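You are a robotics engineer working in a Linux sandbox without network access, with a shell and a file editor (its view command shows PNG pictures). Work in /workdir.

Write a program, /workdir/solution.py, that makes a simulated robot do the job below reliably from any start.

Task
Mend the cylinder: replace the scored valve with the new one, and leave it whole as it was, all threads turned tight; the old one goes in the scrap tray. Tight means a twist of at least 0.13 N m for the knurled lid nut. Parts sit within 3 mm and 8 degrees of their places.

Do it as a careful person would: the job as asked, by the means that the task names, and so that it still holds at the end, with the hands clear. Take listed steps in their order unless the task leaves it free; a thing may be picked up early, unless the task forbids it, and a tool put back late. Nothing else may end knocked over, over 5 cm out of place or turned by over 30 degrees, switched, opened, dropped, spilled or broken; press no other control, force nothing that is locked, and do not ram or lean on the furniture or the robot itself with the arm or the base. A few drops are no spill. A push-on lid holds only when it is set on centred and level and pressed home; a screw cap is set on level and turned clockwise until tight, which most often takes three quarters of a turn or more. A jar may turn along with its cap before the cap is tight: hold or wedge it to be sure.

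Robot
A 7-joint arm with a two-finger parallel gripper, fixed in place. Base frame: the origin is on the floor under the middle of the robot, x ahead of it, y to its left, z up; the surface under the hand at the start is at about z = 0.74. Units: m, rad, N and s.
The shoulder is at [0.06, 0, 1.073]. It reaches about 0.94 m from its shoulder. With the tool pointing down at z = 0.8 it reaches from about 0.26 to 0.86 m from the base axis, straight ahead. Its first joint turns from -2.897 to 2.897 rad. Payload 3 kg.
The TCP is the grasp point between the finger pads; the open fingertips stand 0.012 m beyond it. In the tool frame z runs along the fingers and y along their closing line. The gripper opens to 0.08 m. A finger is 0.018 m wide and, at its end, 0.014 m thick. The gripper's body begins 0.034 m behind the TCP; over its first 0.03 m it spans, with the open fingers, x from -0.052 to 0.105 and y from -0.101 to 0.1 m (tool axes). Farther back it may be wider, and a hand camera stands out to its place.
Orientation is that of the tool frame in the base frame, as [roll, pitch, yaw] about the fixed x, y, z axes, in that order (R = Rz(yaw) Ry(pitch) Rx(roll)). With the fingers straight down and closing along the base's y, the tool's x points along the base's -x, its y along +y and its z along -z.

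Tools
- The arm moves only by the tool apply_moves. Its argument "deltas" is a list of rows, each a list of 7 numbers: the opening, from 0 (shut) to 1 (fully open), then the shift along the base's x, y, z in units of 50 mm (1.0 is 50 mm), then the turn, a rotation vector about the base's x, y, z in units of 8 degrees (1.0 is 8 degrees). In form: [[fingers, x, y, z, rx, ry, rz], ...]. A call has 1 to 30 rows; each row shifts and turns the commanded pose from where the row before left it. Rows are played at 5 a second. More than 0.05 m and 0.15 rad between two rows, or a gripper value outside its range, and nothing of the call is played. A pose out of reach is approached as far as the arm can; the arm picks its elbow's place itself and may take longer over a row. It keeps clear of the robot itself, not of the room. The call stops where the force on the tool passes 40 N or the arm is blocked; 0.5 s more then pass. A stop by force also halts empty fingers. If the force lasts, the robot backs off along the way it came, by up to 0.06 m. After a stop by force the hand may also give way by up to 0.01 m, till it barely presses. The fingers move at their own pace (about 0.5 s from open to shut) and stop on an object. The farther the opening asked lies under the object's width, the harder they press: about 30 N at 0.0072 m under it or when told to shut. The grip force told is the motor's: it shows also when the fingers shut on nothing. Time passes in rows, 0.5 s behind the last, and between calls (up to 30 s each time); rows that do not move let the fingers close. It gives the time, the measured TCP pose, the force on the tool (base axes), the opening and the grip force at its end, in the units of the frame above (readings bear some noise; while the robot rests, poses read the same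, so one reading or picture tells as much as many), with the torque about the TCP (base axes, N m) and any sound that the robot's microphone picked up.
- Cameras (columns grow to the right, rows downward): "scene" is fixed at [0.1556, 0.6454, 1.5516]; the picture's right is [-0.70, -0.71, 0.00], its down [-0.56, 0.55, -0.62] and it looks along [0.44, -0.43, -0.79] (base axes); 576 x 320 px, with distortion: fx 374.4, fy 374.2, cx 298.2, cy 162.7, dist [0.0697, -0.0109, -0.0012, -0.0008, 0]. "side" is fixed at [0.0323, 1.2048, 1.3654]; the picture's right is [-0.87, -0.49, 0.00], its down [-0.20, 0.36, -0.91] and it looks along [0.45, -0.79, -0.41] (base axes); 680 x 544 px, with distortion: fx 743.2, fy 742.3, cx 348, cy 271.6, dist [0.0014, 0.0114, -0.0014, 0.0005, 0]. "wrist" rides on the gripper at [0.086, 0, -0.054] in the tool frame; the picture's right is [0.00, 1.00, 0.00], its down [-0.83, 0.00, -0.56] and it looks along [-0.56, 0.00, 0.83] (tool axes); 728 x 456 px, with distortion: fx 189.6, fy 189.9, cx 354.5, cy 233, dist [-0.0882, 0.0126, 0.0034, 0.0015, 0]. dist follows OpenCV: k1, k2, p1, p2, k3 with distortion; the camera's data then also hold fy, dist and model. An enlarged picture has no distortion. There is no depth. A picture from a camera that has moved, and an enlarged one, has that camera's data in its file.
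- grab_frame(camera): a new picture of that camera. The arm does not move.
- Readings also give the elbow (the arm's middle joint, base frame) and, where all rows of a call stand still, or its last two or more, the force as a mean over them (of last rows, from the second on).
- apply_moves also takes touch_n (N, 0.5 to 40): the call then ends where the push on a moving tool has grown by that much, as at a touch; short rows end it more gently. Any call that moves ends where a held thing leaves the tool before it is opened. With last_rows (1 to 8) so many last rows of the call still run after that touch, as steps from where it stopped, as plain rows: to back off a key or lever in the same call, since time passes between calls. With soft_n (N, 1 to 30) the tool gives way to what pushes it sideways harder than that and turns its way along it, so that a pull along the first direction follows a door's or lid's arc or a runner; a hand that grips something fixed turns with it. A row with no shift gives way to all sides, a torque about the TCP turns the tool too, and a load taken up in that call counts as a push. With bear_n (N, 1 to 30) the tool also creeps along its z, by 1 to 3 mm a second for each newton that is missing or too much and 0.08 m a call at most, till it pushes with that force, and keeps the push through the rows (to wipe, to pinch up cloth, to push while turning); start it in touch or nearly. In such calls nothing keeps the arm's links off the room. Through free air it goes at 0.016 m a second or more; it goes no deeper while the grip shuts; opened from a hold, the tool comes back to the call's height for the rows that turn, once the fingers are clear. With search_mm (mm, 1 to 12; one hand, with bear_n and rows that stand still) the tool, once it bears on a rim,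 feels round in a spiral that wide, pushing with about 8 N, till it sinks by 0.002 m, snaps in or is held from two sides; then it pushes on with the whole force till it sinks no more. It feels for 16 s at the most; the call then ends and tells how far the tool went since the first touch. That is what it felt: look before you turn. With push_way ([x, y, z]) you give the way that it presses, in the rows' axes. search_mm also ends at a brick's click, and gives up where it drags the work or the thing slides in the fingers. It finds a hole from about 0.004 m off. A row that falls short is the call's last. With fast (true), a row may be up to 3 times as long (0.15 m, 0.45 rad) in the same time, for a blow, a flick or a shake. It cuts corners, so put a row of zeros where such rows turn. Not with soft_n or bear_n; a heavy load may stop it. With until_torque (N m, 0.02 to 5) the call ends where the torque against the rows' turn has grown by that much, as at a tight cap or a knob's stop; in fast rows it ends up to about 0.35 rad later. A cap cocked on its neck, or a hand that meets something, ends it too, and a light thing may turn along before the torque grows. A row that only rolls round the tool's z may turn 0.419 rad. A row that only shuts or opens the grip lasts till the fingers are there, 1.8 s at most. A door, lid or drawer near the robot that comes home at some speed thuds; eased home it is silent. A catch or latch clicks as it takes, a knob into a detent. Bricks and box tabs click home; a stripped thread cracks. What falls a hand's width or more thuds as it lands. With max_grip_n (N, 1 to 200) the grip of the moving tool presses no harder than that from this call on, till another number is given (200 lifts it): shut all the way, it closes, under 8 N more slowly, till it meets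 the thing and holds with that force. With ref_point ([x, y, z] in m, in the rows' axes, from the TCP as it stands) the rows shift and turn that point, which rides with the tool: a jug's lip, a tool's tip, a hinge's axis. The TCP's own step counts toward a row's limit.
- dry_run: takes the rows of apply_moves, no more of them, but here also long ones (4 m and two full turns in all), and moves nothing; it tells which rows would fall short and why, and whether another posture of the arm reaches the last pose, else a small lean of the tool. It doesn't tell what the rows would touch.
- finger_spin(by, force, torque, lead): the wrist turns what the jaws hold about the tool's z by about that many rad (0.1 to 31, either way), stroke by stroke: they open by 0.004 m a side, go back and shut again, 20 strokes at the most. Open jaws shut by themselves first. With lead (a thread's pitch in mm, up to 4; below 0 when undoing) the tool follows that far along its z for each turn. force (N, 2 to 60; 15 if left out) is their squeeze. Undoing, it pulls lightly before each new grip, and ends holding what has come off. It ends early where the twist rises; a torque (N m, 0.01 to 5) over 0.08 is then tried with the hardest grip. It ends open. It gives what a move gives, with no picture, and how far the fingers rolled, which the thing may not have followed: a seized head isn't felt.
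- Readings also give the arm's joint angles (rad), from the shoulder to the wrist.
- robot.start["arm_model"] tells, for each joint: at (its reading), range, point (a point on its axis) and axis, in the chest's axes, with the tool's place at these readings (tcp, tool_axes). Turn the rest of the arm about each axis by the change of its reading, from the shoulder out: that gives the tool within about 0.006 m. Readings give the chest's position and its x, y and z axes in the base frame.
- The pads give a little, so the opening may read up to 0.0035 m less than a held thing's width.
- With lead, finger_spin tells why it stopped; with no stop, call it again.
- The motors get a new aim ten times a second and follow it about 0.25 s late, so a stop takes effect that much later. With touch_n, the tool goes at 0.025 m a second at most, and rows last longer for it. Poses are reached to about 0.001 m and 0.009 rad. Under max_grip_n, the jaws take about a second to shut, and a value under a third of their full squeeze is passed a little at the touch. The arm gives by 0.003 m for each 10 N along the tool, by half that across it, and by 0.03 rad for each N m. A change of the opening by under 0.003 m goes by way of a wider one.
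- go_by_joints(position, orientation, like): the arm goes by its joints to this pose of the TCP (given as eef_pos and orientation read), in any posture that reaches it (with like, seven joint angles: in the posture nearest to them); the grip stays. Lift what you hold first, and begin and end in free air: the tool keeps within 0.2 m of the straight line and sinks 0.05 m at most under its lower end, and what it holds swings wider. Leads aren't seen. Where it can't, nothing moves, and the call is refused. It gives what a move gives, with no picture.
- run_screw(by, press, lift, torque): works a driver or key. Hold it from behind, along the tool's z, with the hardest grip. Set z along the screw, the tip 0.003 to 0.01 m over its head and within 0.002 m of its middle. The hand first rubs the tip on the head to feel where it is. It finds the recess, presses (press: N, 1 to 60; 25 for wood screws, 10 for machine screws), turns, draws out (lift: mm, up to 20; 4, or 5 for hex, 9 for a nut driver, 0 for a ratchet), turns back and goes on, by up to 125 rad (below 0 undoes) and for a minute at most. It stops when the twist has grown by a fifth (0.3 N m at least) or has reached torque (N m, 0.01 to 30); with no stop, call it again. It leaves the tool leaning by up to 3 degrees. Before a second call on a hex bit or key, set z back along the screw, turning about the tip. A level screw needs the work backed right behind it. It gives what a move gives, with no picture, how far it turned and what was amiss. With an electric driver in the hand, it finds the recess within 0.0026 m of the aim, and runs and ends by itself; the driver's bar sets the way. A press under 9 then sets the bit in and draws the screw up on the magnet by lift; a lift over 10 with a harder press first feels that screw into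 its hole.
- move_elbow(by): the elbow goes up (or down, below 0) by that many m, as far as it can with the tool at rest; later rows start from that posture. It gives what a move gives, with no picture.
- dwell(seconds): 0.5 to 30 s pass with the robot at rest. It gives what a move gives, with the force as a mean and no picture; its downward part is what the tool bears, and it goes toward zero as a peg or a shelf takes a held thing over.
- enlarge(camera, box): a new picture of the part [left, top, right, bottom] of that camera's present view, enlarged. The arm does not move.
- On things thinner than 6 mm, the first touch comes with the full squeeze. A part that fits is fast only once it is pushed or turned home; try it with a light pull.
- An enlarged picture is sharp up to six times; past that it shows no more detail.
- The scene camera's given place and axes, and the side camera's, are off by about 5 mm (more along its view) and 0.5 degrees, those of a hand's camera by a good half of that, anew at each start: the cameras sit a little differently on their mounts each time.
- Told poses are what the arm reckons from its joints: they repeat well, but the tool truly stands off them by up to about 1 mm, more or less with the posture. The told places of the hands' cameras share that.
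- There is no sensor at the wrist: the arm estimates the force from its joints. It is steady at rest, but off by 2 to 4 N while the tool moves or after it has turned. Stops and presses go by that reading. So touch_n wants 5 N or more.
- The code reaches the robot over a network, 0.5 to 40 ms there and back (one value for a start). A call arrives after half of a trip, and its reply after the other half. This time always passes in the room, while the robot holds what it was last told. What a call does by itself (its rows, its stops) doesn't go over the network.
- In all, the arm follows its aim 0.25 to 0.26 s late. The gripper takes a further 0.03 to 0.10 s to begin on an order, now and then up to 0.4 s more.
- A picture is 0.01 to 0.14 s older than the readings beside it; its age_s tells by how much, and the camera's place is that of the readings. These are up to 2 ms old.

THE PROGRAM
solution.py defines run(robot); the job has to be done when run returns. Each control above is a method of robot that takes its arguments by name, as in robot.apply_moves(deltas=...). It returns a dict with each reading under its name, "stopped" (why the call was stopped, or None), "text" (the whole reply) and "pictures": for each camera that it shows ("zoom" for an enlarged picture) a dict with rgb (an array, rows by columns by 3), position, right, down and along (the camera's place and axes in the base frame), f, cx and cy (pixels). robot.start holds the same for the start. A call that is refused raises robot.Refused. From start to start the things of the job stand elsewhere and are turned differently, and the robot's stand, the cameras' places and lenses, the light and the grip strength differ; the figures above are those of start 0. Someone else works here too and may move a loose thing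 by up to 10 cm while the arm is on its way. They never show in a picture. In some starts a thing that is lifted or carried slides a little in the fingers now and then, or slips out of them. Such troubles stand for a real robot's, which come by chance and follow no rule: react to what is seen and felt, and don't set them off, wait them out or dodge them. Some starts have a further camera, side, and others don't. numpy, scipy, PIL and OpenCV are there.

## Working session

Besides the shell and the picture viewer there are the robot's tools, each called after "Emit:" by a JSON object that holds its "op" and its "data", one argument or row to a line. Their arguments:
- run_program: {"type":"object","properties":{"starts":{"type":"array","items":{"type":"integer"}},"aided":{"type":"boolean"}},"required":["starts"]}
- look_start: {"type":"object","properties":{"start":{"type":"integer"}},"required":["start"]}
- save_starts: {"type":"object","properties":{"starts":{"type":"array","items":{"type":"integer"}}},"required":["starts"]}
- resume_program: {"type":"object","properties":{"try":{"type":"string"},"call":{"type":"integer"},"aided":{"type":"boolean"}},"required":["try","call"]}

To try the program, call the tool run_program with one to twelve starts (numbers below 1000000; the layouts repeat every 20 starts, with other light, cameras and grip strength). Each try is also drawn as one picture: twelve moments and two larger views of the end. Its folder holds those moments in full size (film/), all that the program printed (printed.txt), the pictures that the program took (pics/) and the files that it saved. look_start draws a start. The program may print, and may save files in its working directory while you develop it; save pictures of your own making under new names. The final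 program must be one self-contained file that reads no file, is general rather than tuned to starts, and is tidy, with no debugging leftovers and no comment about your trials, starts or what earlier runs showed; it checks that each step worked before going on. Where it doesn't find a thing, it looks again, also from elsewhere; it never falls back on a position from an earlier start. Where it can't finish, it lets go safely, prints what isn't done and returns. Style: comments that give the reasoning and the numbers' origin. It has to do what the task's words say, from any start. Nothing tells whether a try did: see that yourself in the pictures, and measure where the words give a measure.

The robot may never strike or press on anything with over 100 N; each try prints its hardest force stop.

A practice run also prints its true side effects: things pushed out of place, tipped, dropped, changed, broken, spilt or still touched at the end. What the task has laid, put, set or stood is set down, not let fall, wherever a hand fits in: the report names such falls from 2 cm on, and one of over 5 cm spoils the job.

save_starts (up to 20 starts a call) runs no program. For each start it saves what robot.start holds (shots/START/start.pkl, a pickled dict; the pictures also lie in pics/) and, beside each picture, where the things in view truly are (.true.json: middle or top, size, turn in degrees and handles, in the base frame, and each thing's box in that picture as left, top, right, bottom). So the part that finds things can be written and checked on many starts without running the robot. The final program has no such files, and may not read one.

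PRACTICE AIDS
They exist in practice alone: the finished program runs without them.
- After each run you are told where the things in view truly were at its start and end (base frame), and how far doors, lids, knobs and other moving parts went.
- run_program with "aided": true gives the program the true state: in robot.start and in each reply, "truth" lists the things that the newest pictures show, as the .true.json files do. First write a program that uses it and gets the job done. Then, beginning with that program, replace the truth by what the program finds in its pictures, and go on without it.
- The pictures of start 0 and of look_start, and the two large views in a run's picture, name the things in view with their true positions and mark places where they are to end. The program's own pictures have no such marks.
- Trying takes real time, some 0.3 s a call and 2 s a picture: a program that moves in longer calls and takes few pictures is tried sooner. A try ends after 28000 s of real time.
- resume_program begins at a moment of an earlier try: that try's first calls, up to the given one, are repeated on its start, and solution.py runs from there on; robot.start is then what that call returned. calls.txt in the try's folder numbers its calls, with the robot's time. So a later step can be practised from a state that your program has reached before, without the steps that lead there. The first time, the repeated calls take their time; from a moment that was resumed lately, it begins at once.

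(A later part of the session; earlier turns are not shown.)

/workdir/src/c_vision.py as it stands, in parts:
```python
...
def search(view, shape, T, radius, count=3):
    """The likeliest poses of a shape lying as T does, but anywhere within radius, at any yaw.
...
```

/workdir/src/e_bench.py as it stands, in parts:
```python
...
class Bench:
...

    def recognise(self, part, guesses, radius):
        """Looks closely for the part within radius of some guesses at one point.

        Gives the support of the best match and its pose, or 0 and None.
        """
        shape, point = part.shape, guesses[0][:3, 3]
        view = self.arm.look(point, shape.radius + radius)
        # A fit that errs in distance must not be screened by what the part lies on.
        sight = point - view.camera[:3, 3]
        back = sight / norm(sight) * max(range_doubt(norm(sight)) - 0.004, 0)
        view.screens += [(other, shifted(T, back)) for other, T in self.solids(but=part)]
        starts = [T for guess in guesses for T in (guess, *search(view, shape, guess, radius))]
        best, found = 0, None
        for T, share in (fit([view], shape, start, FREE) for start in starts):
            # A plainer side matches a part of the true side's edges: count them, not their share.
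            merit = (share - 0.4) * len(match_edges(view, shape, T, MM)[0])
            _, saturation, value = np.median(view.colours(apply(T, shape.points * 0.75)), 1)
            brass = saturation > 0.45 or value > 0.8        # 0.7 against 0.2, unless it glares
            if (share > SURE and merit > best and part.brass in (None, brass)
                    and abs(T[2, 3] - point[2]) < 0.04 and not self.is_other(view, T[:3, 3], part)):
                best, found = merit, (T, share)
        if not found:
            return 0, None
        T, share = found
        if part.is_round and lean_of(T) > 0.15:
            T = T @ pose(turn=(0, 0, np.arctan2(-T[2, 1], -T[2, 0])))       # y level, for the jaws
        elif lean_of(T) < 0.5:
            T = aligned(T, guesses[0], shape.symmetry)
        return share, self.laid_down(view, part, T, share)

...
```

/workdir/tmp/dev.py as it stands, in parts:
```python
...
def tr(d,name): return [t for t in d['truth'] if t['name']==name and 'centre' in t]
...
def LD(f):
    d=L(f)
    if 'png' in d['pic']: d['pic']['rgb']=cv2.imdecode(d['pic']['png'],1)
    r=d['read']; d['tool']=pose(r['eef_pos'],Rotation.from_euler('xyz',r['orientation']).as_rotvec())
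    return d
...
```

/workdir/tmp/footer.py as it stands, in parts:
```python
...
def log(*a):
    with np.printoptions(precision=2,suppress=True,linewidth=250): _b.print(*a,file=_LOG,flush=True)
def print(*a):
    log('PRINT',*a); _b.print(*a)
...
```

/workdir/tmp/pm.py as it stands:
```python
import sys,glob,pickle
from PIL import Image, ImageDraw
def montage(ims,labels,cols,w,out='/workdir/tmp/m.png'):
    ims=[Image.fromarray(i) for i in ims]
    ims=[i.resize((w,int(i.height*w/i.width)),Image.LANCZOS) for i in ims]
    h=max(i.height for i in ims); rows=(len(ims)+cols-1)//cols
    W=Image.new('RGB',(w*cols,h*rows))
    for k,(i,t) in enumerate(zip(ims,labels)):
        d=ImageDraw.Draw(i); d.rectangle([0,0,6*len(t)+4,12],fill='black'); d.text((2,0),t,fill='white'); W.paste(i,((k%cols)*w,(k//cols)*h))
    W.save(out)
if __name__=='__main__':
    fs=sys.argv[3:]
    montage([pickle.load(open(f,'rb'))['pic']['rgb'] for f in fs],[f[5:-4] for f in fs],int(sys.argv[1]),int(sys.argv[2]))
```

Emit:
{"op": "run_program", "data": {
  "starts": [1,2,4,5,6,8,9,12,13,16,18,19],
  "aided": true
}}

```text
start 1: the program ran to its end; ended at 768 s after 420 calls; force stops 0; side effects: chest nut2 on the floor; picture: runs/012_start1/film.png
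truly, at the start (base frame, m): new valve middle [0.619, 0.662, 0.753], turned 35.0 degrees; green valve chest middle [0.605, 0.395, 0.811], turned -90.0 degrees; valve chest lid middle [0.605, 0.395, 0.824], turned -90.0 degrees; knurled lid nut middle [0.62, 0.366, 0.834], turned -90.0 degrees; knurled lid nut middle [0.59, 0.424, 0.834], turned -90.0 degrees; scrap tray top [0.644, 0.193, 0.744], turned -91.0 degrees; scrap tray middle [0.644, 0.193, 0.746], turned -91.0 degrees
truly, at the end (base frame, m): new valve middle [0.429, 0.344, 0.752], turned 90.0 degrees; green valve chest middle [0.604, 0.396, 0.811], turned -90.0 degrees; valve chest lid middle [0.604, 0.396, 0.824], turned -90.0 degrees; knurled lid nut middle [0.493, 0.456, 0.749], turned -15.0 degrees; knurled lid nut middle [0.516, -0.279, 0.009], turned 177.0 degrees; scrap tray top [0.644, 0.193, 0.744], turned -91.0 degrees; lagged steam cylinder middle [0.604, 0.396, 0.789], turned -90.0 degrees; scrap tray middle [0.644, 0.193, 0.746], turned -91.0 degrees; shallow blue tray middle [0.655, 0.655, 0.749], turned -90.0 degrees; valve chest leaflet middle [0.923, 0.268, 0.873], turned -91.0 degrees

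start 2: the program ran to its end; ended at 900 s after 596 calls; force stops 0; side effects: chest valve is still touched; picture: runs/012_start2/film.png
truly, at the start (base frame, m): new valve middle [0.614, 0.282, 0.747], turned 12.0 degrees; green valve chest middle [0.605, 0.395, 0.811], turned -90.0 degrees; valve chest lid middle [0.605, 0.395, 0.824], turned -90.0 degrees; knurled lid nut middle [0.62, 0.366, 0.834], turned -90.0 degrees; knurled lid nut middle [0.59, 0.424, 0.834], turned -90.0 degrees; scrap tray top [0.621, 0.183, 0.744], turned -95.0 degrees
truly, at the end (base frame, m): new valve middle [0.466, 0.338, 0.866], turned 89.0 degrees; green valve chest middle [0.605, 0.395, 0.811], turned -90.0 degrees; valve chest lid middle [0.605, 0.395, 0.824], turned -90.0 degrees; knurled lid nut middle [0.465, 0.412, 0.746], turned -36.0 degrees; knurled lid nut middle [0.59, 0.424, 0.834], turned -109.0 degrees; scrap tray top [0.621, 0.183, 0.744], turned -95.0 degrees; lagged steam cylinder middle [0.605, 0.395, 0.789], turned -90.0 degrees; scrap tray middle [0.621, 0.183, 0.746], turned -95.0 degrees; shallow blue tray middle [0.645, 0.634, 0.748], turned -95.0 degrees; valve chest leaflet middle [0.893, 0.252, 0.873], turned -85.0 degrees
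solution.py:1449: UserWarning: Gimbal lock detected. Setting third angle to zero since it is not possible to uniquely determine all angles.
  try: log('@'+name,*eval('['+show+']',{**_ENV,'ret':ret,**dict(loc['f'].f_locals)}))

start 4: the program ran to its end; ended at 904 s after 543 calls; force stops 0; side effects: chest nut1 is still touched; picture: runs/012_start4/film.png
truly, at the start (base frame, m): new valve middle [0.603, 0.393, 0.747], turned 49.0 degrees; green valve chest middle [0.705, 0.345, 0.811], turned -90.0 degrees; valve chest lid middle [0.705, 0.345, 0.824], turned -90.0 degrees; knurled lid nut middle [0.72, 0.316, 0.834], turned -90.0 degrees; knurled lid nut middle [0.69, 0.374, 0.834], turned -90.0 degrees; scrap tray top [0.738, 0.133, 0.744], turned -100.0 degrees; lagged steam cylinder middle [0.705, 0.345, 0.789], turned -90.0 degrees
truly, at the end (base frame, m): new valve middle [0.523, 0.384, 0.747], turned 27.0 degrees; green valve chest middle [0.705, 0.346, 0.811], turned -90.0 degrees; valve chest lid middle [0.705, 0.346, 0.824], turned -90.0 degrees; knurled lid nut middle [0.562, 0.348, 0.747], turned -101.0 degrees; knurled lid nut middle [0.571, 0.288, 0.749], turned -133.0 degrees; scrap tray top [0.738, 0.133, 0.744], turned -100.0 degrees; lagged steam cylinder middle [0.705, 0.346, 0.789], turned -90.0 degrees; scrap tray middle [0.738, 0.133, 0.746], turned -100.0 degrees; shallow blue tray middle [0.714, 0.591, 0.746], turned -86.0 degrees; valve chest leaflet middle [0.982, 0.21, 0.873], turned -77.0 degrees

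start 5: the program ran to its end; ended at 681 s after 466 calls; force stops 0; side effects: chest valve was dropped, not set down; picture: runs/012_start5/film.png
truly, at the start (base frame, m): new valve middle [0.524, 0.152, 0.747], turned -71.0 degrees; green valve chest middle [0.655, 0.295, 0.811], turned -90.0 degrees; valve chest lid middle [0.655, 0.295, 0.824], turned -90.0 degrees; knurled lid nut middle [0.67, 0.266, 0.834], turned -90.0 degrees; knurled lid nut middle [0.64, 0.324, 0.834], turned -90.0 degrees; scrap tray top [0.627, 0.057, 0.744], turned -85.0 degrees
truly, at the end (base frame, m): new valve middle [0.538, 0.345, 0.752], turned 16.0 degrees; green valve chest middle [0.655, 0.295, 0.811], turned -90.0 degrees; valve chest lid middle [0.655, 0.295, 0.824], turned -90.0 degrees; knurled lid nut middle [0.544, 0.398, 0.746], turned 66.0 degrees; knurled lid nut middle [0.64, 0.324, 0.834], turned -109.0 degrees; scrap tray top [0.627, 0.057, 0.744], turned -85.0 degrees; lagged steam cylinder middle [0.655, 0.295, 0.789], turned -90.0 degrees; scrap tray middle [0.627, 0.057, 0.746], turned -85.0 degrees; shallow blue tray middle [0.665, 0.518, 0.746], turned -85.0 degrees; valve chest leaflet middle [0.939, 0.183, 0.873], turned -99.0 degrees

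start 6: the program ran to its end; ended at 619 s after 357 calls; force stops 0; side effects: none; picture: runs/012_start6/film.png
truly, at the start (base frame, m): new valve middle [0.68, -0.386, 0.747], turned 51.0 degrees; green valve chest middle [0.601, -0.255, 0.811], turned -135.0 degrees; valve chest lid middle [0.601, -0.255, 0.824], turned -135.0 degrees; knurled lid nut middle [0.591, -0.286, 0.834], turned -135.0 degrees; knurled lid nut middle [0.611, -0.224, 0.834], turned -135.0 degrees; scrap tray top [0.453, -0.413, 0.744], turned -156.0 degrees; scrap tray middle [0.453, -0.413, 0.746], turned -156.0 degrees
truly, at the end (base frame, m): new valve middle [0.459, -0.194, 0.752], turned -90.0 degrees; green valve chest middle [0.601, -0.254, 0.811], turned -135.0 degrees; valve chest lid middle [0.601, -0.254, 0.824], turned -135.0 degrees; knurled lid nut middle [0.615, -0.139, 0.749], turned 60.0 degrees; knurled lid nut middle [0.61, -0.223, 0.834], turned -155.0 degrees; scrap tray top [0.453, -0.413, 0.744], turned -156.0 degrees; lagged steam cylinder middle [0.601, -0.254, 0.789], turned -135.0 degrees; scrap tray middle [0.453, -0.413, 0.746], turned -156.0 degrees; shallow blue tray middle [0.782, -0.099, 0.746], turned -135.0 degrees

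start 8: the program ran to its end; ended at 904 s after 616 calls; force stops 0; side effects: chest valve was dropped, not set down; picture: runs/012_start8/film.png
truly, at the start (base frame, m): new valve middle [0.599, 0.417, 0.747], turned -13.0 degrees; green valve chest middle [0.705, 0.345, 0.811], turned -90.0 degrees; valve chest lid middle [0.705, 0.345, 0.824], turned -90.0 degrees; knurled lid nut middle [0.72, 0.316, 0.834], turned -90.0 degrees; knurled lid nut middle [0.69, 0.374, 0.834], turned -90.0 degrees; scrap tray top [0.677, 0.137, 0.744], turned -102.0 degrees
truly, at the end (base frame, m): new valve middle [0.578, 0.334, 0.747], turned -30.0 degrees; green valve chest middle [0.705, 0.345, 0.811], turned -90.0 degrees; valve chest lid middle [0.705, 0.345, 0.824], turned -90.0 degrees; knurled lid nut middle [0.565, 0.359, 0.746], turned 21.0 degrees; knurled lid nut middle [0.69, 0.374, 0.834], turned -107.0 degrees; scrap tray top [0.677, 0.137, 0.744], turned -102.0 degrees; lagged steam cylinder middle [0.705, 0.345, 0.789], turned -90.0 degrees; scrap tray middle [0.677, 0.137, 0.746], turned -102.0 degrees; shallow blue tray middle [0.743, 0.58, 0.749], turned -93.0 degrees
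solution.py:1449: UserWarning: Gimbal lock detected. Setting third angle to zero since it is not possible to uniquely determine all angles.
  try: log('@'+name,*eval('['+show+']',{**_ENV,'ret':ret,**dict(loc['f'].f_locals)}))

start 9: the program ran to its end; ended at 901 s after 532 calls; force stops 0; side effects: chest valve was dropped, not set down; picture: runs/012_start9/film.png
truly, at the start (base frame, m): new valve middle [0.59, 0.508, 0.751], turned 5.0 degrees; green valve chest middle [0.655, 0.295, 0.811], turned -90.0 degrees; valve chest lid middle [0.655, 0.295, 0.824], turned -90.0 degrees; knurled lid nut middle [0.67, 0.266, 0.834], turned -90.0 degrees; knurled lid nut middle [0.64, 0.324, 0.834], turned -90.0 degrees; scrap tray top [0.641, 0.111, 0.744], turned -104.0 degrees; scrap tray middle [0.641, 0.111, 0.746], turned -104.0 degrees
truly, at the end (base frame, m): new valve middle [0.535, 0.275, 0.752], turned 148.0 degrees; green valve chest middle [0.654, 0.295, 0.811], turned -90.0 degrees; valve chest lid middle [0.654, 0.295, 0.824], turned -90.0 degrees; knurled lid nut middle [0.578, 0.258, 0.749], turned -139.0 degrees; knurled lid nut middle [0.514, 0.299, 0.746], turned -141.0 degrees; scrap tray top [0.641, 0.111, 0.744], turned -104.0 degrees; lagged steam cylinder middle [0.654, 0.295, 0.789], turned -90.0 degrees; scrap tray middle [0.641, 0.111, 0.746], turned -104.0 degrees; shallow blue tray middle [0.685, 0.53, 0.746], turned -80.0 degrees; valve chest leaflet middle [0.976, 0.178, 0.873], turned -91.0 degrees
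solution.py:1449: UserWarning: Gimbal lock detected. Setting third angle to zero since it is not possible to uniquely determine all angles.
  try: log('@'+name,*eval('['+show+']',{**_ENV,'ret':ret,**dict(loc['f'].f_locals)}))

start 12: the program ran to its end; ended at 510 s after 320 calls; force stops 0; side effects: none; picture: runs/012_start12/film.png
truly, at the start (base frame, m): new valve middle [0.498, 0.446, 0.747], turned -162.0 degrees; green valve chest middle [0.655, 0.345, 0.811], turned -90.0 degrees; valve chest lid middle [0.655, 0.345, 0.824], turned -90.0 degrees; knurled lid nut middle [0.67, 0.316, 0.834], turned -90.0 degrees; knurled lid nut middle [0.64, 0.374, 0.834], turned -90.0 degrees; scrap tray top [0.694, 0.164, 0.744], turned -88.0 degrees; lagged steam cylinder middle [0.655, 0.345, 0.789], turned -90.0 degrees; scrap tray middle [0.694, 0.164, 0.746], turned -88.0 degrees
truly, at the end (base frame, m): new valve middle [0.55, 0.314, 0.747], turned -132.0 degrees; green valve chest middle [0.655, 0.345, 0.811], turned -90.0 degrees; valve chest lid middle [0.655, 0.345, 0.824], turned -90.0 degrees; knurled lid nut middle [0.563, 0.477, 0.746], turned 71.0 degrees; knurled lid nut middle [0.64, 0.374, 0.834], turned -109.0 degrees; scrap tray top [0.694, 0.164, 0.744], turned -88.0 degrees; lagged steam cylinder middle [0.655, 0.345, 0.789], turned -90.0 degrees; scrap tray middle [0.694, 0.164, 0.746], turned -88.0 degrees; shallow blue tray middle [0.7, 0.595, 0.747], turned -90.0 degrees

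start 13: the program ran to its end; ended at 900 s after 594 calls; force stops 0; side effects: chest valve was dropped, not set down; picture: runs/012_start13/film.png
truly, at the start (base frame, m): new valve middle [0.619, 0.533, 0.751], turned -115.0 degrees; green valve chest middle [0.605, 0.295, 0.811], turned -90.0 degrees; valve chest lid middle [0.605, 0.295, 0.824], turned -90.0 degrees; knurled lid nut middle [0.62, 0.266, 0.834], turned -90.0 degrees; knurled lid nut middle [0.59, 0.324, 0.834], turned -90.0 degrees; scrap tray top [0.615, 0.086, 0.744], turned -110.0 degrees; lagged steam cylinder middle [0.605, 0.295, 0.789], turned -90.0 degrees; scrap tray middle [0.615, 0.086, 0.746], turned -110.0 degrees
truly, at the end (base frame, m): new valve middle [0.464, 0.297, 0.747], turned 179.0 degrees; green valve chest middle [0.605, 0.295, 0.811], turned -90.0 degrees; valve chest lid middle [0.605, 0.295, 0.824], turned -90.0 degrees; knurled lid nut middle [0.574, 0.233, 0.762], turned -90.0 degrees; knurled lid nut middle [0.59, 0.324, 0.834], turned -104.0 degrees; scrap tray top [0.615, 0.086, 0.744], turned -110.0 degrees; lagged steam cylinder middle [0.605, 0.295, 0.789], turned -90.0 degrees; scrap tray middle [0.615, 0.086, 0.746], turned -110.0 degrees; shallow blue tray middle [0.627, 0.536, 0.746], turned -82.0 degrees; valve chest leaflet middle [0.887, 0.212, 0.873], turned -93.0 degrees

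start 16: the program ran to its end; ended at 901 s after 523 calls; force stops 0; side effects: chest nut1 is still touched; picture: runs/012_start16/film.png
truly, at the start (base frame, m): new valve middle [0.511, 0.493, 0.747], turned -16.0 degrees; green valve chest middle [0.605, 0.395, 0.811], turned -90.0 degrees; valve chest lid middle [0.605, 0.395, 0.824], turned -90.0 degrees; knurled lid nut middle [0.62, 0.366, 0.834], turned -90.0 degrees; knurled lid nut middle [0.59, 0.424, 0.834], turned -90.0 degrees; scrap tray top [0.645, 0.196, 0.744], turned -105.0 degrees
truly, at the end (base frame, m): new valve middle [0.512, 0.403, 0.747], turned -24.0 degrees; green valve chest middle [0.604, 0.395, 0.811], turned -90.0 degrees; valve chest lid middle [0.604, 0.395, 0.824], turned -90.0 degrees; knurled lid nut middle [0.441, 0.387, 0.865], turned -128.0 degrees; knurled lid nut middle [0.498, 0.428, 0.746], turned -150.0 degrees; scrap tray top [0.645, 0.196, 0.744], turned -105.0 degrees; lagged steam cylinder middle [0.604, 0.395, 0.789], turned -90.0 degrees; scrap tray middle [0.645, 0.196, 0.746], turned -105.0 degrees; shallow blue tray middle [0.65, 0.645, 0.747], turned -90.0 degrees
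solution.py:1449: UserWarning: Gimbal lock detected. Setting third angle to zero since it is not possible to uniquely determine all angles.
  try: log('@'+name,*eval('['+show+']',{**_ENV,'ret':ret,**dict(loc['f'].f_locals)}))

start 18: the program ran to its end; ended at 708 s after 430 calls; force stops 0; side effects: none; picture: runs/012_start18/film.png
truly, at the start (base frame, m): new valve middle [0.096, 0.715, 0.751], turned 109.0 degrees; green valve chest middle [0.29, 0.636, 0.811], turned -45.0 degrees; valve chest lid middle [0.29, 0.636, 0.824], turned -45.0 degrees; knurled lid nut middle [0.321, 0.626, 0.834], turned -45.0 degrees; knurled lid nut middle [0.259, 0.646, 0.834], turned -45.0 degrees; scrap tray top [0.468, 0.518, 0.744], turned -37.0 degrees
truly, at the end (base frame, m): new valve middle [0.238, 0.549, 0.747], turned 118.0 degrees; green valve chest middle [0.289, 0.636, 0.811], turned -45.0 degrees; valve chest lid middle [0.289, 0.636, 0.824], turned -45.0 degrees; knurled lid nut middle [0.273, 0.49, 0.746], turned -104.0 degrees; knurled lid nut middle [0.257, 0.646, 0.834], turned -65.0 degrees; scrap tray top [0.468, 0.518, 0.744], turned -37.0 degrees; lagged steam cylinder middle [0.289, 0.636, 0.789], turned -45.0 degrees; scrap tray middle [0.468, 0.518, 0.746], turned -37.0 degrees; shallow blue tray middle [0.135, 0.809, 0.746], turned -52.0 degrees
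solution.py:1449: UserWarning: Gimbal lock detected. Setting third angle to zero since it is not possible to uniquely determine all angles.
  try: log('@'+name,*eval('['+show+']',{**_ENV,'ret':ret,**dict(loc['f'].f_locals)}))

start 19: the program ran to its end; ended at 900 s after 511 calls; force stops 0; side effects: none; picture: runs/012_start19/film.png
truly, at the start (base frame, m): new valve middle [0.618, -0.092, 0.747], turned 31.0 degrees; green valve chest middle [0.707, -0.148, 0.811], turned -135.0 degrees; valve chest lid middle [0.707, -0.148, 0.824], turned -135.0 degrees; knurled lid nut middle [0.697, -0.18, 0.834], turned -135.0 degrees; knurled lid nut middle [0.717, -0.117, 0.834], turned -135.0 degrees; scrap tray top [0.56, -0.305, 0.744], turned -132.0 degrees
truly, at the end (base frame, m): new valve middle [0.55, -0.068, 0.747], turned -135.0 degrees; green valve chest middle [0.707, -0.148, 0.811], turned -135.0 degrees; valve chest lid middle [0.707, -0.148, 0.824], turned -135.0 degrees; knurled lid nut middle [0.61, -0.076, 0.749], turned 9.0 degrees; knurled lid nut middle [0.657, -0.01, 0.749], turned 170.0 degrees; scrap tray top [0.56, -0.305, 0.744], turned -132.0 degrees; lagged steam cylinder middle [0.707, -0.148, 0.789], turned -135.0 degrees; scrap tray middle [0.56, -0.305, 0.746], turned -132.0 degrees; shallow blue tray middle [0.892, -0.018, 0.747], turned -133.0 degrees
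```

```bash
cd /workdir; for s in 1 2 5 18; do echo == $s; grep '^@T' runs/012_start$s/log.txt | cut -c1-170; done; for s in 4 6 8 9 12 13 16 19; do grep -h '^@T3' runs/012_start$s/log.txt | cut -c1-120; done
```

```text
== 1
@T1 0 [0.12, 0.13, 0.12] (True, 0.4, 0.15) [0.17, 0.18, 0.17] [0.18, 0.15, 0.11]
@T1 1 [0.1, 0.06, 0.02] (True, 0.39, 0.19) [0.15, 0.08, 0.09] [0.16, 0.07, 0.0]
@T1 0 [0.03, 0.06, 0.09] (True, 0.4, 0.21) [0.24, 0.26, 0.21] [0.23, 0.22, 0.17]
@T1 1 [0.13, 0.12, 0.03] (True, 0.39, 0.04) [0.12, 0.13, 0.1] [0.15, 0.13, 0.09]
@T2 0 (True, 0.6, -0.13)
@T2 1 (False, 0.01, -0.07)
@T2 0 (True, 0.59, -0.05)
@T2 1 (False, 0.01, -0.22)
@T2 0 (False, 0.27, 0.05)
@T2 1 (False, 0.01, -0.09)
@T3 12  : 4.992 strokes: 3
@T3 60 the twist at the wrist rose to the torque asked for : 0.035 strokes: 2 stopp
== 2
@T1 0 [0.13, 0.13, 0.13] (True, 0.4, 0.24) [0.25, 0.25, 0.25] [0.21, 0.2, 0.21]
@T1 1 [0.06, 0.03, 0.02] (True, 0.4, 0.21) [0.14, 0.23, 0.15] [0.16, 0.15, 0.15]
@T1 0 [0.19, 0.18, 0.19] (True, 0.4, 0.15) [0.17, 0.17, 0.15] [0.18, 0.18, 0.17]
@T1 1 [0.26, 0.2, 0.21] (True, 0.39, 0.18) [0.17, 0.13, 0.13] [0.15, 0.14, 0.14]
@T2 0 (True, 0.6, -0.02)
@T2 1 (False, 0.04, -0.03)
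@T2 0 (True, 0.6, 0.08)
@T2 1 (False, 0.01, 0.05)
@T2 0 (True, 0.6, -0.03)
@T2 1 (False, 0.01, 0.03)
@T3 12  : 4.992 strokes: 3
@T3 60  : 4.992 strokes: 5
== 5
@T1 0 [0.06, 0.06, 0.07] (True, 0.4, 0.09) [0.06, 0.07, 0.07] [0.05, 0.02, 0.03]
@T1 1 [0.12, 0.11, 0.1] (True, 0.39, 0.2) [0.08, 0.07, 0.13] [0.13, 0.13, 0.13]
@T1 0 [0.16, 0.12, 0.15] (True, 0.4, 0.1) [0.13, 0.13, 0.13] [0.15, 0.11, 0.11]
@T1 1 [0.11, 0.09, 0.07] (True, 0.39, 0.27) [0.19, 0.12, 0.24] [0.15, 0.15, 0.13]
@T2 0 (True, 0.59, 0.14)
@T2 1 (False, 0.05, 0.03)
@T2 0 (True, 0.6, -0.04)
@T2 1 (False, 0.54, -0.21)
@T2 0 (True, 0.59, 0.07)
@T2 1 (False, 0.02, -0.08)
@T3 12  : 4.992 strokes: 3
@T3 60  : 4.992 strokes: 3
== 18
@T1 0 [-0.2, -0.19, -0.19] (True, 0.4, -0.06) [-0.13, -0.13, -0.16] [-0.19, -0.21, -0.2]
@T1 1 [-0.18, -0.2, -0.31] (True, 0.39, -0.09) [-0.09, -0.17, -0.24] [-0.24, -0.22, -0.25]
@T1 0 [-0.13, -0.11, -0.05] (True, 0.4, -0.1) [-0.14, -0.13, -0.14] [-0.14, -0.15, -0.17]
@T1 1 [-0.06, -0.08, -0.11] (True, 0.4, 0.19) [0.06, 0.04, -0.1] [-0.09, -0.13, -0.15]
@T2 0 (True, 0.59, 0.0)
@T2 1 (False, 0.02, -0.07)
@T2 0 (True, 0.6, -0.03)
@T2 1 (False, 0.03, -0.14)
@T2 0 (False, 0.07, -0.02)
@T2 1 (False, 0.03, -0.1)
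@T3 12  : 4.992 strokes: 6
@T3 60  : 4.992 strokes: 5
@T3 12  : 4.992 strokes: 3
@T3 60 the twist at the wrist rose to the torque asked for : 1.1 strokes: 3 stopped
@T3 12 it turns too hard, or the strokes slip, at about 0.19 N m : 3.805 strokes: 4 stopp
@T3 60  : 4.992 strokes: 5
@T3 12  : 4.992 strokes: 3
@T3 60 the twist at the wrist rose to the torque asked for : 1.1 strokes: 3 stopped
@T3 12  : 4.992 strokes: 3
@T3 60  : 4.992 strokes: 3
@T3 12  : 4.992 strokes: 3
@T3 60 the twist at the wrist rose to the torque asked for : 3.543 strokes: 4 stopp
@T3 12  : 4.992 strokes: 3
@T3 60 the twist at the wrist rose to the torque asked for : 1.728 strokes: 3 stopp
@T3 12  : 4.992 strokes: 3
@T3 60 the twist at the wrist rose to the torque asked for : 2.513 strokes: 4 stopp
@T3 12  : 4.992 strokes: 3
@T3 60 the twist at the wrist rose to the torque asked for : 1.1 strokes: 3 stopped
```

```bash
cd /workdir && for s in 1 2 4 5 6 8 9 12 13 16 18 19; do echo "== $s: $(grep '^@DROP\|PRINT' runs/012_start$s/log.txt | grep -v ': DROP' | sed -E 's/PRINT (The [a-z ]+: )?//; s/@DROP ([a-z ]+) .*/\n  <\1>/; s/it (does not|is|lies) //' | tr '\n' ' ' | cut -c1-700)"; done
```

```text
== 1:    <nut> OK    <new valve> stand upright yet. FAILED the hand cannot get at the new valve where it lies    <nut> OK    <nut> no longer where it was. FAILED the hand cannot get at the nut where it lies 
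== 2:    <nut> OK it slid to the fingertips.    <new valve> OK    <nut> otherwise than it seemed to. stand upright yet. OK    <new valve> stand upright yet. OK    <nut> OK    <new valve> otherwise than it seemed to. CAP 
== 4:    <nut> otherwise than it seemed to. otherwise than it seemed to. OK otherwise than it seemed to. the fingers met something beside it. the fingers met something beside it. the fingers met something beside it.    <new valve> otherwise than it seemed to. no longer where it was. OK    <nut> OK    <new valve> FAILED the hand cannot get at the new valve where it lies    <nut> CAP 
== 5:    <nut> otherwise than it seemed to. otherwise than it seemed to. otherwise than it seemed to. otherwise than it seemed to. otherwise than it seemed to. otherwise than it seemed to. otherwise than it seemed to. otherwise than it seemed to. otherwise than it seemed to. otherwise than it seemed to. otherwise than it seemed to. FAILED the nut could not be put where it belongs    <new valve> otherwise than it seemed to. OK    <new valve> OK    <new valve> FAILED the hand cannot get at the new valve where it lies 
== 6:    <nut> otherwise than it seemed to. no longer where it was. no longer where it was. otherwise than it seemed to. FAILED the hand cannot get at the nut where it lies    <new valve> OK    <new valve> FAILED the hand cannot get at the new valve where it lies 
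== 8:    <nut> OK    <new valve> OK    <nut> otherwise than it seemed to. stand upright yet. OK    <new valve> otherwise than it seemed to. stand upright yet. otherwise than it seemed to. no longer where it was. otherwise than it seemed to. OK no longer where it was.    <nut> OK    <new valve> FAILED the hand cannot get at the new valve where it lies CAP 
== 9:    <nut> otherwise than it seemed to. otherwise than it seemed to. otherwise than it seemed to. otherwise than it seemed to. stand upright yet. OK    <new valve> OK    <nut> OK    <new valve> OK    <nut> OK    <new valve> CAP 
== 12:    <nut> otherwise than it seemed to. otherwise than it seemed to. otherwise than it seemed to. otherwise than it seemed to. otherwise than it seemed to. otherwise than it seemed to. otherwise than it seemed to. otherwise than it seemed to. otherwise than it seemed to. otherwise than it seemed to. otherwise than it seemed to. FAILED the nut could not be put where it belongs    <new valve> FAILED the hand cannot get at the new valve where it lies 
== 13:    <nut> OK    <new valve> OK    <nut> FAILED the hand cannot get at the nut where it lies    <new valve> OK    <new valve> OK    <new valve> stand upright yet. OK    <new valve> OK CAP 
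== 16:    <nut> OK the fingers met something beside it. the fingers met something beside it.    <new valve> FAILED the hand cannot get at the new valve where it lies the fingers met something beside it.    <nut> OK    <nut> no longer where it was. otherwise than it seemed to. otherwise than it seemed to. otherwise than it seemed to. otherwise than it seemed to. otherwise than it seemed to. otherwise than it seemed to. otherwise than it seemed to. stand upright yet. CAP 
== 18:    <nut> OK    <new valve> FAILED the hand cannot get at the new valve where it lies    <nut> otherwise than it seemed to. otherwise than it seemed to. no longer where it was. no longer where it was. the fingers met something beside it. otherwise than it seemed to. the fingers met something beside it. the fingers met something beside it. the fingers met something beside it. the fingers met something beside it. the jaws did not shut on it. FAILED the nut could not be put where it belongs 
== 19:    <nut> OK    <new valve> OK    <nut> OK the fingers met something beside it.    <new valve> stand upright yet. no longer where it was. FAILED the hand cannot get at the new valve where it lies    <nut> OK    <nut> CAP 
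```

```bash
cd /workdir && cat > tmp/lg.py <<'E'
import sys,re
# usage: lg.py run pattern before after [nth] [filter]
run,pat,b,a=sys.argv[1:5]; nth=int(sys.argv[5]) if len(sys.argv)>5 else 0
flt=sys.argv[6] if len(sys.argv)>6 else '^@|PRINT|TRUE (knurled|new|valve chest lid|green|scored)|stopped'
Ls=[];pic=''
for l in open('/workdir/runs/%s/log.txt'%run):
    if ' PIC ' in l: pic=l.split()[0]
    if re.search(flt,l):
        l=l.rstrip()
        if l.startswith(('@rec','@check','@insp','@sight')): l=pic+l
        l=re.sub(r"\{'by[^}]*\}|\{'touch_n': |the force on the tool changed.*|\(the readings.*|; the commanded.*|'stops so far[^']*',?",'',l)
        l=re.sub(r'\s+',' ',l).replace('[ ','[').replace(' ]',']').replace("'",'').replace('knurled lid ','').replace('recognise','rec').replace(',','')
        Ls.append(l[:210])
idx=[i for i,l in enumerate(Ls) if re.search(pat,l)]
i=idx[nth]; print('==',run); print('\n'.join(Ls[max(0,i-int(b)):i+int(a)+1]))
E
python tmp/lg.py 012_start5 otherwise 7 5; python tmp/lg.py 012_start4 'met something' 4 10;python tmp/lg.py 012_start16 'met something' 3 1;python tmp/lg.py 012_start19 'met something' 3 1; for s in 1 4 5 6 8 12 16 18 19; do python tmp/lg.py 012_start$s 'cannot get at the new' 3 0 0 '^@|PRINT|TRUE new'; done
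```

```text
== 012_start5
 TRUE nut 0.544 0.398 0.746 66.0 180
@DROP nut [-16. 130. 70.]
PRINT The nut: DROP.
#179@rec nut [512. 243. 864.] 5 None
#185@rec nut [542. 397. 747.] 4 ([546.7 399.6 742.8] [179.7 -0.7 -104.5] 0.86 [544.6 397.8 747.1] [180. 0. 53.8])
@choose_grasp nut 6.51 [538.6 395.1 758.5] [-0. -30. 23.8] 0.031
#191@rec nut [545. 398. 747.] 5 ([543.3 398. 747.6] [-179.8 -0.2 53.8] 0.86 [544.3 398.4 747.1] [180. 0. -87.6])
PRINT The nut: it lies otherwise than it seemed to.
#196@rec nut [544. 398. 747.] 5 ([543.3 397.9 747.6] [179.8 -0.1 180.] 0.86 [544.3 398.4 747.1] [180. 0. -59.8])
@choose_grasp nut 6.5 [538.6 395. 758.5] [0. -30. 30.2] 0.031
#200@rec nut [544. 398. 747.] 5 ([543. 398. 747.6] [179.9 0.3 -59.8] 0.86 [543.9 398.5 747.1] [180. 0. -47.3])
PRINT The nut: it lies otherwise than it seemed to.
#205@rec nut [544. 399. 747.] 5 ([543. 398. 747.6] [180. 0.2 -47.3] 0.87 [544. 398.5 747.1] [180. 0. -46.6])
== 012_start4
#258@rec new valve [606. 397. 748.] 1 ([607.1 396.6 746.] [0.8 -1.6 38.1] 0.98 [605.7 397.4 748.] [0. -0. 36.6])
@choose_grasp new valve 0.77 [605.7 397.4 756.5] [0. -0. -53.4] 0.036
#264@rec new valve [606. 397. 748.] 1 ([606.4 396.4 746.] [1.1 -1.6 38.] 0.99 [605.4 397.4 748.] [0. -0. 36.7])
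#265 _run>take>straddle>feel 6} t 564.6 [605.1 398.7 765.4] [-3.141 0.0 2.213] F [0.1 -3.1 2.9] Tz 0.07 w 0.0356 0.0 q7 1.504 [stopped in row 17: 
PRINT The new valve: the fingers met something beside it.
 TRUE nut 0.59 0.378 0.746 -105.0 0
#270@rec new valve [605. 397. 748.] 1 ([606.5 396.3 746.2] [1. -1.5 37.9] 0.97 [605.5 397.4 748.] [0. -0. 36.7])
@choose_grasp new valve 0.8 [605.5 397.4 757.4] [-0. 15. 126.7] 0.036
#276@rec new valve [605. 397. 748.] 1 ([603.8 399.7 745.4] [2.8 0.3 37.] 0.95 [604.8 398.4 748.] [0. 0. 36.5])
#277 _run>take>straddle>feel 6} t 583.1 [604.4 397.5 766.2] [3.134 -0.26 -0.923] F [-0.6 0.1 -1.4] Tz -0.07 w 0.036 0.0 q7 -1.094 [stopped in row 17: 
 TRUE nut 0.59 0.377 0.746 -105.0 0
PRINT The new valve: the fingers met something beside it.
 TRUE nut 0.589 0.376 0.746 -102.0 0
#282@rec new valve [605. 398. 748.] 1 ([603.7 399.8 744.8] [-0.4 -0.5 36.4] 0.92 [604.8 398.3 748.] [-0. -0. 36.9])
@choose_grasp new valve 0.9 [604.8 398.3 757.4] [0. 15. -53.1] 0.036
== 012_start16
@choose_grasp new valve -0.3 [511.2 492.5 755.9] [-0. -0. 163.7] 0.034
#224@rec new valve [511. 492. 747.] 1 ([510.2 492.7 746.6] [1.1 0.1 164.6] 0.97 [510.8 492.5 747.4] [0. 0. 164.2])
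#225 _run>take>straddle>feel 6} t 554.9 [510.4 492.6 764.8] [3.133 0.004 -0.276] F [-0.6 0.5 0.2] Tz -0.09 w 0.0337 0.1 q7 -1.681 [stopped in row 17: 
PRINT The new valve: the fingers met something beside it.
 TRUE nut 0.508 0.467 0.746 64.0 180
== 012_start19
#321@rec new valve [555. -84. 748.] 1 ([555.4 -82.9 746.1] [0.7 -1.5 46.2] 0.95 [554.3 -84. 747.8] [0. -0. 46.2])
#322 _run>take>straddle>feel 6} t 657.6 [553.9 -84.5 765.4] [-3.137 -0.004 -2.351] F [1.2 -1.6 0.2] Tz -0.02 w 0.0341 0.1 q7 -1.785 [stopped in row 16: 
 TRUE nut 0.578 -0.107 0.746 31.0 0
PRINT The new valve: the fingers met something beside it.
 TRUE nut 0.58 -0.11 0.746 28.0 0
== 012_start1
PRINT The new valve: it does not stand upright yet.
#271@rec new valve [431. 355. 746.] 5 ([425.9 348.1 747.4] [76.2 -17.3 -175.9] 0.76 [425.9 348.1 747.4] [76.2 -17.3 -175.9])
@choose_grasp new valve 8.27 [423.2 340.3 756.] [-23.5 41.5 -124.9] 0.037
PRINT FAILED the hand cannot get at the new valve where it lies
== 012_start4
#487@rec new valve [699. 345. 835.] 4 None
#489@rec new valve [679. 346. 772.] 4 ([685.7 328.4 764.1] [89.2 2.1 88.7] 0.76 [685.7 328.4 764.1] [90. 0. 88.7])
@choose_grasp new valve 7.72 [674.2 323.8 777.] [0. 44. -158.4] 0.037
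PRINT FAILED the hand cannot get at the new valve where it lies
== 012_start5
#462@rec new valve [633. 321. 849.] 4 None
#464@rec new valve [536. 344. 748.] 4 ([545.2 352.4 727.6] [75.2 -6.9 107.9] 0.92 [545.2 352.4 727.6] [75.2 -6.9 107.9])
@choose_grasp new valve 7.38 [535.5 353.2 737.7] [-9.6 43.6 168.3] 0.037
PRINT FAILED the hand cannot get at the new valve where it lies
== 012_start6
#349@rec new valve [601. -211. 780.] 4 None
#355@rec new valve [462. -201. 747.] 4 ([464.6 -190.9 720.8] [100.8 0.7 1.8] 0.82 [464.6 -190.9 720.8] [100.8 0.7 1.8])
@choose_grasp new valve 8.35 [460. -180.8 732.4] [1. 44. 115.4] 0.037
PRINT FAILED the hand cannot get at the new valve where it lies
== 012_start8
#613@rec new valve [683. 369. 848.] 4 None
#615@rec new valve [574. 338. 747.] 4 ([580.5 335.6 740.8] [97.1 1.2 149.6] 0.76 [580.5 335.6 740.8] [90. 0. 149.5])
@choose_grasp new valve 7.78 [578.9 323.3 753.7] [0. 44. -97.5] 0.037
PRINT FAILED the hand cannot get at the new valve where it lies
== 012_start12
#316@rec new valve [633. 370. 845.] 4 None
#318@rec new valve [628. 341. 771.] 4 ([636.2 326.9 761.1] [86.7 1.6 89.5] 0.76 [636.2 326.9 761.1] [90. 0. 89.6])
@choose_grasp new valve 7.72 [624.7 322.1 774.] [0. 44. -157.5] 0.037
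PRINT FAILED the hand cannot get at the new valve where it lies
== 012_start16
#288@rec new valve [579. 362. 783.] 4 ([593.8 367.1 782.7] [82.7 0. -94.2] 0.65 [593.8 367.1 782.7] [90. 0. -94.2])
#294@rec new valve [511. 403. 747.] 4 ([509.6 407. 728.6] [-171.4 -1.1 -19.4] 0.96 [509.6 407. 728.6] [-180. -0. -19.4])
@choose_grasp new valve 10.46 [509.6 407. 743.1] [0. -0. 3.6] 0.035
PRINT FAILED the hand cannot get at the new valve where it lies
== 012_start18
#252@rec new valve [317. 601. 767.] 4 None
#254@rec new valve [284. 605. 797.] 4 ([298.1 611.2 799.] [85.9 -1.3 137.1] 0.8 [298.1 611.2 799.] [90. -0. 137.1])
@choose_grasp new valve 7.73 [293.9 599.5 811.9] [-0. 44. -110.] 0.037
PRINT FAILED the hand cannot get at the new valve where it lies
== 012_start19
#419@rec new valve [685. -132. 769.] 4 None
#425@rec new valve [552. -66. 747.] 4 ([551.4 -66.9 735.5] [179. -5.2 45.] 1.0 [551.4 -66.9 735.5] [180. -0. 44.9])
@choose_grasp new valve 10.44 [551.4 -66.9 750.] [0. 0. -22.2] 0.037
PRINT FAILED the hand cannot get at the new valve where it lies
```

```bash
cd /workdir && python - <<'E'
exec(open('tmp/dev.py').read())
ims=[];lab=[]
for s,n in ((1,271),(4,489),(5,464),(6,355),(8,615),(12,318),(16,294),(18,254),(19,425)):
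    d=LD('runs/012_start%d/v%03d.pkl'%(s,n)); im=d['pic']['rgb']; k=200 if s==1 else 110
    t=tr(d,'new valve'); ims.append(im[228-k:228+k,364-k:364+k]); lab.append('%d #%d %s'%(s,n,t and (t[0]['centre'],t[0]['yaw'],t[0]['tilt'])))
montage(ims,lab,5,320)
E
```

```text
(no output)
```

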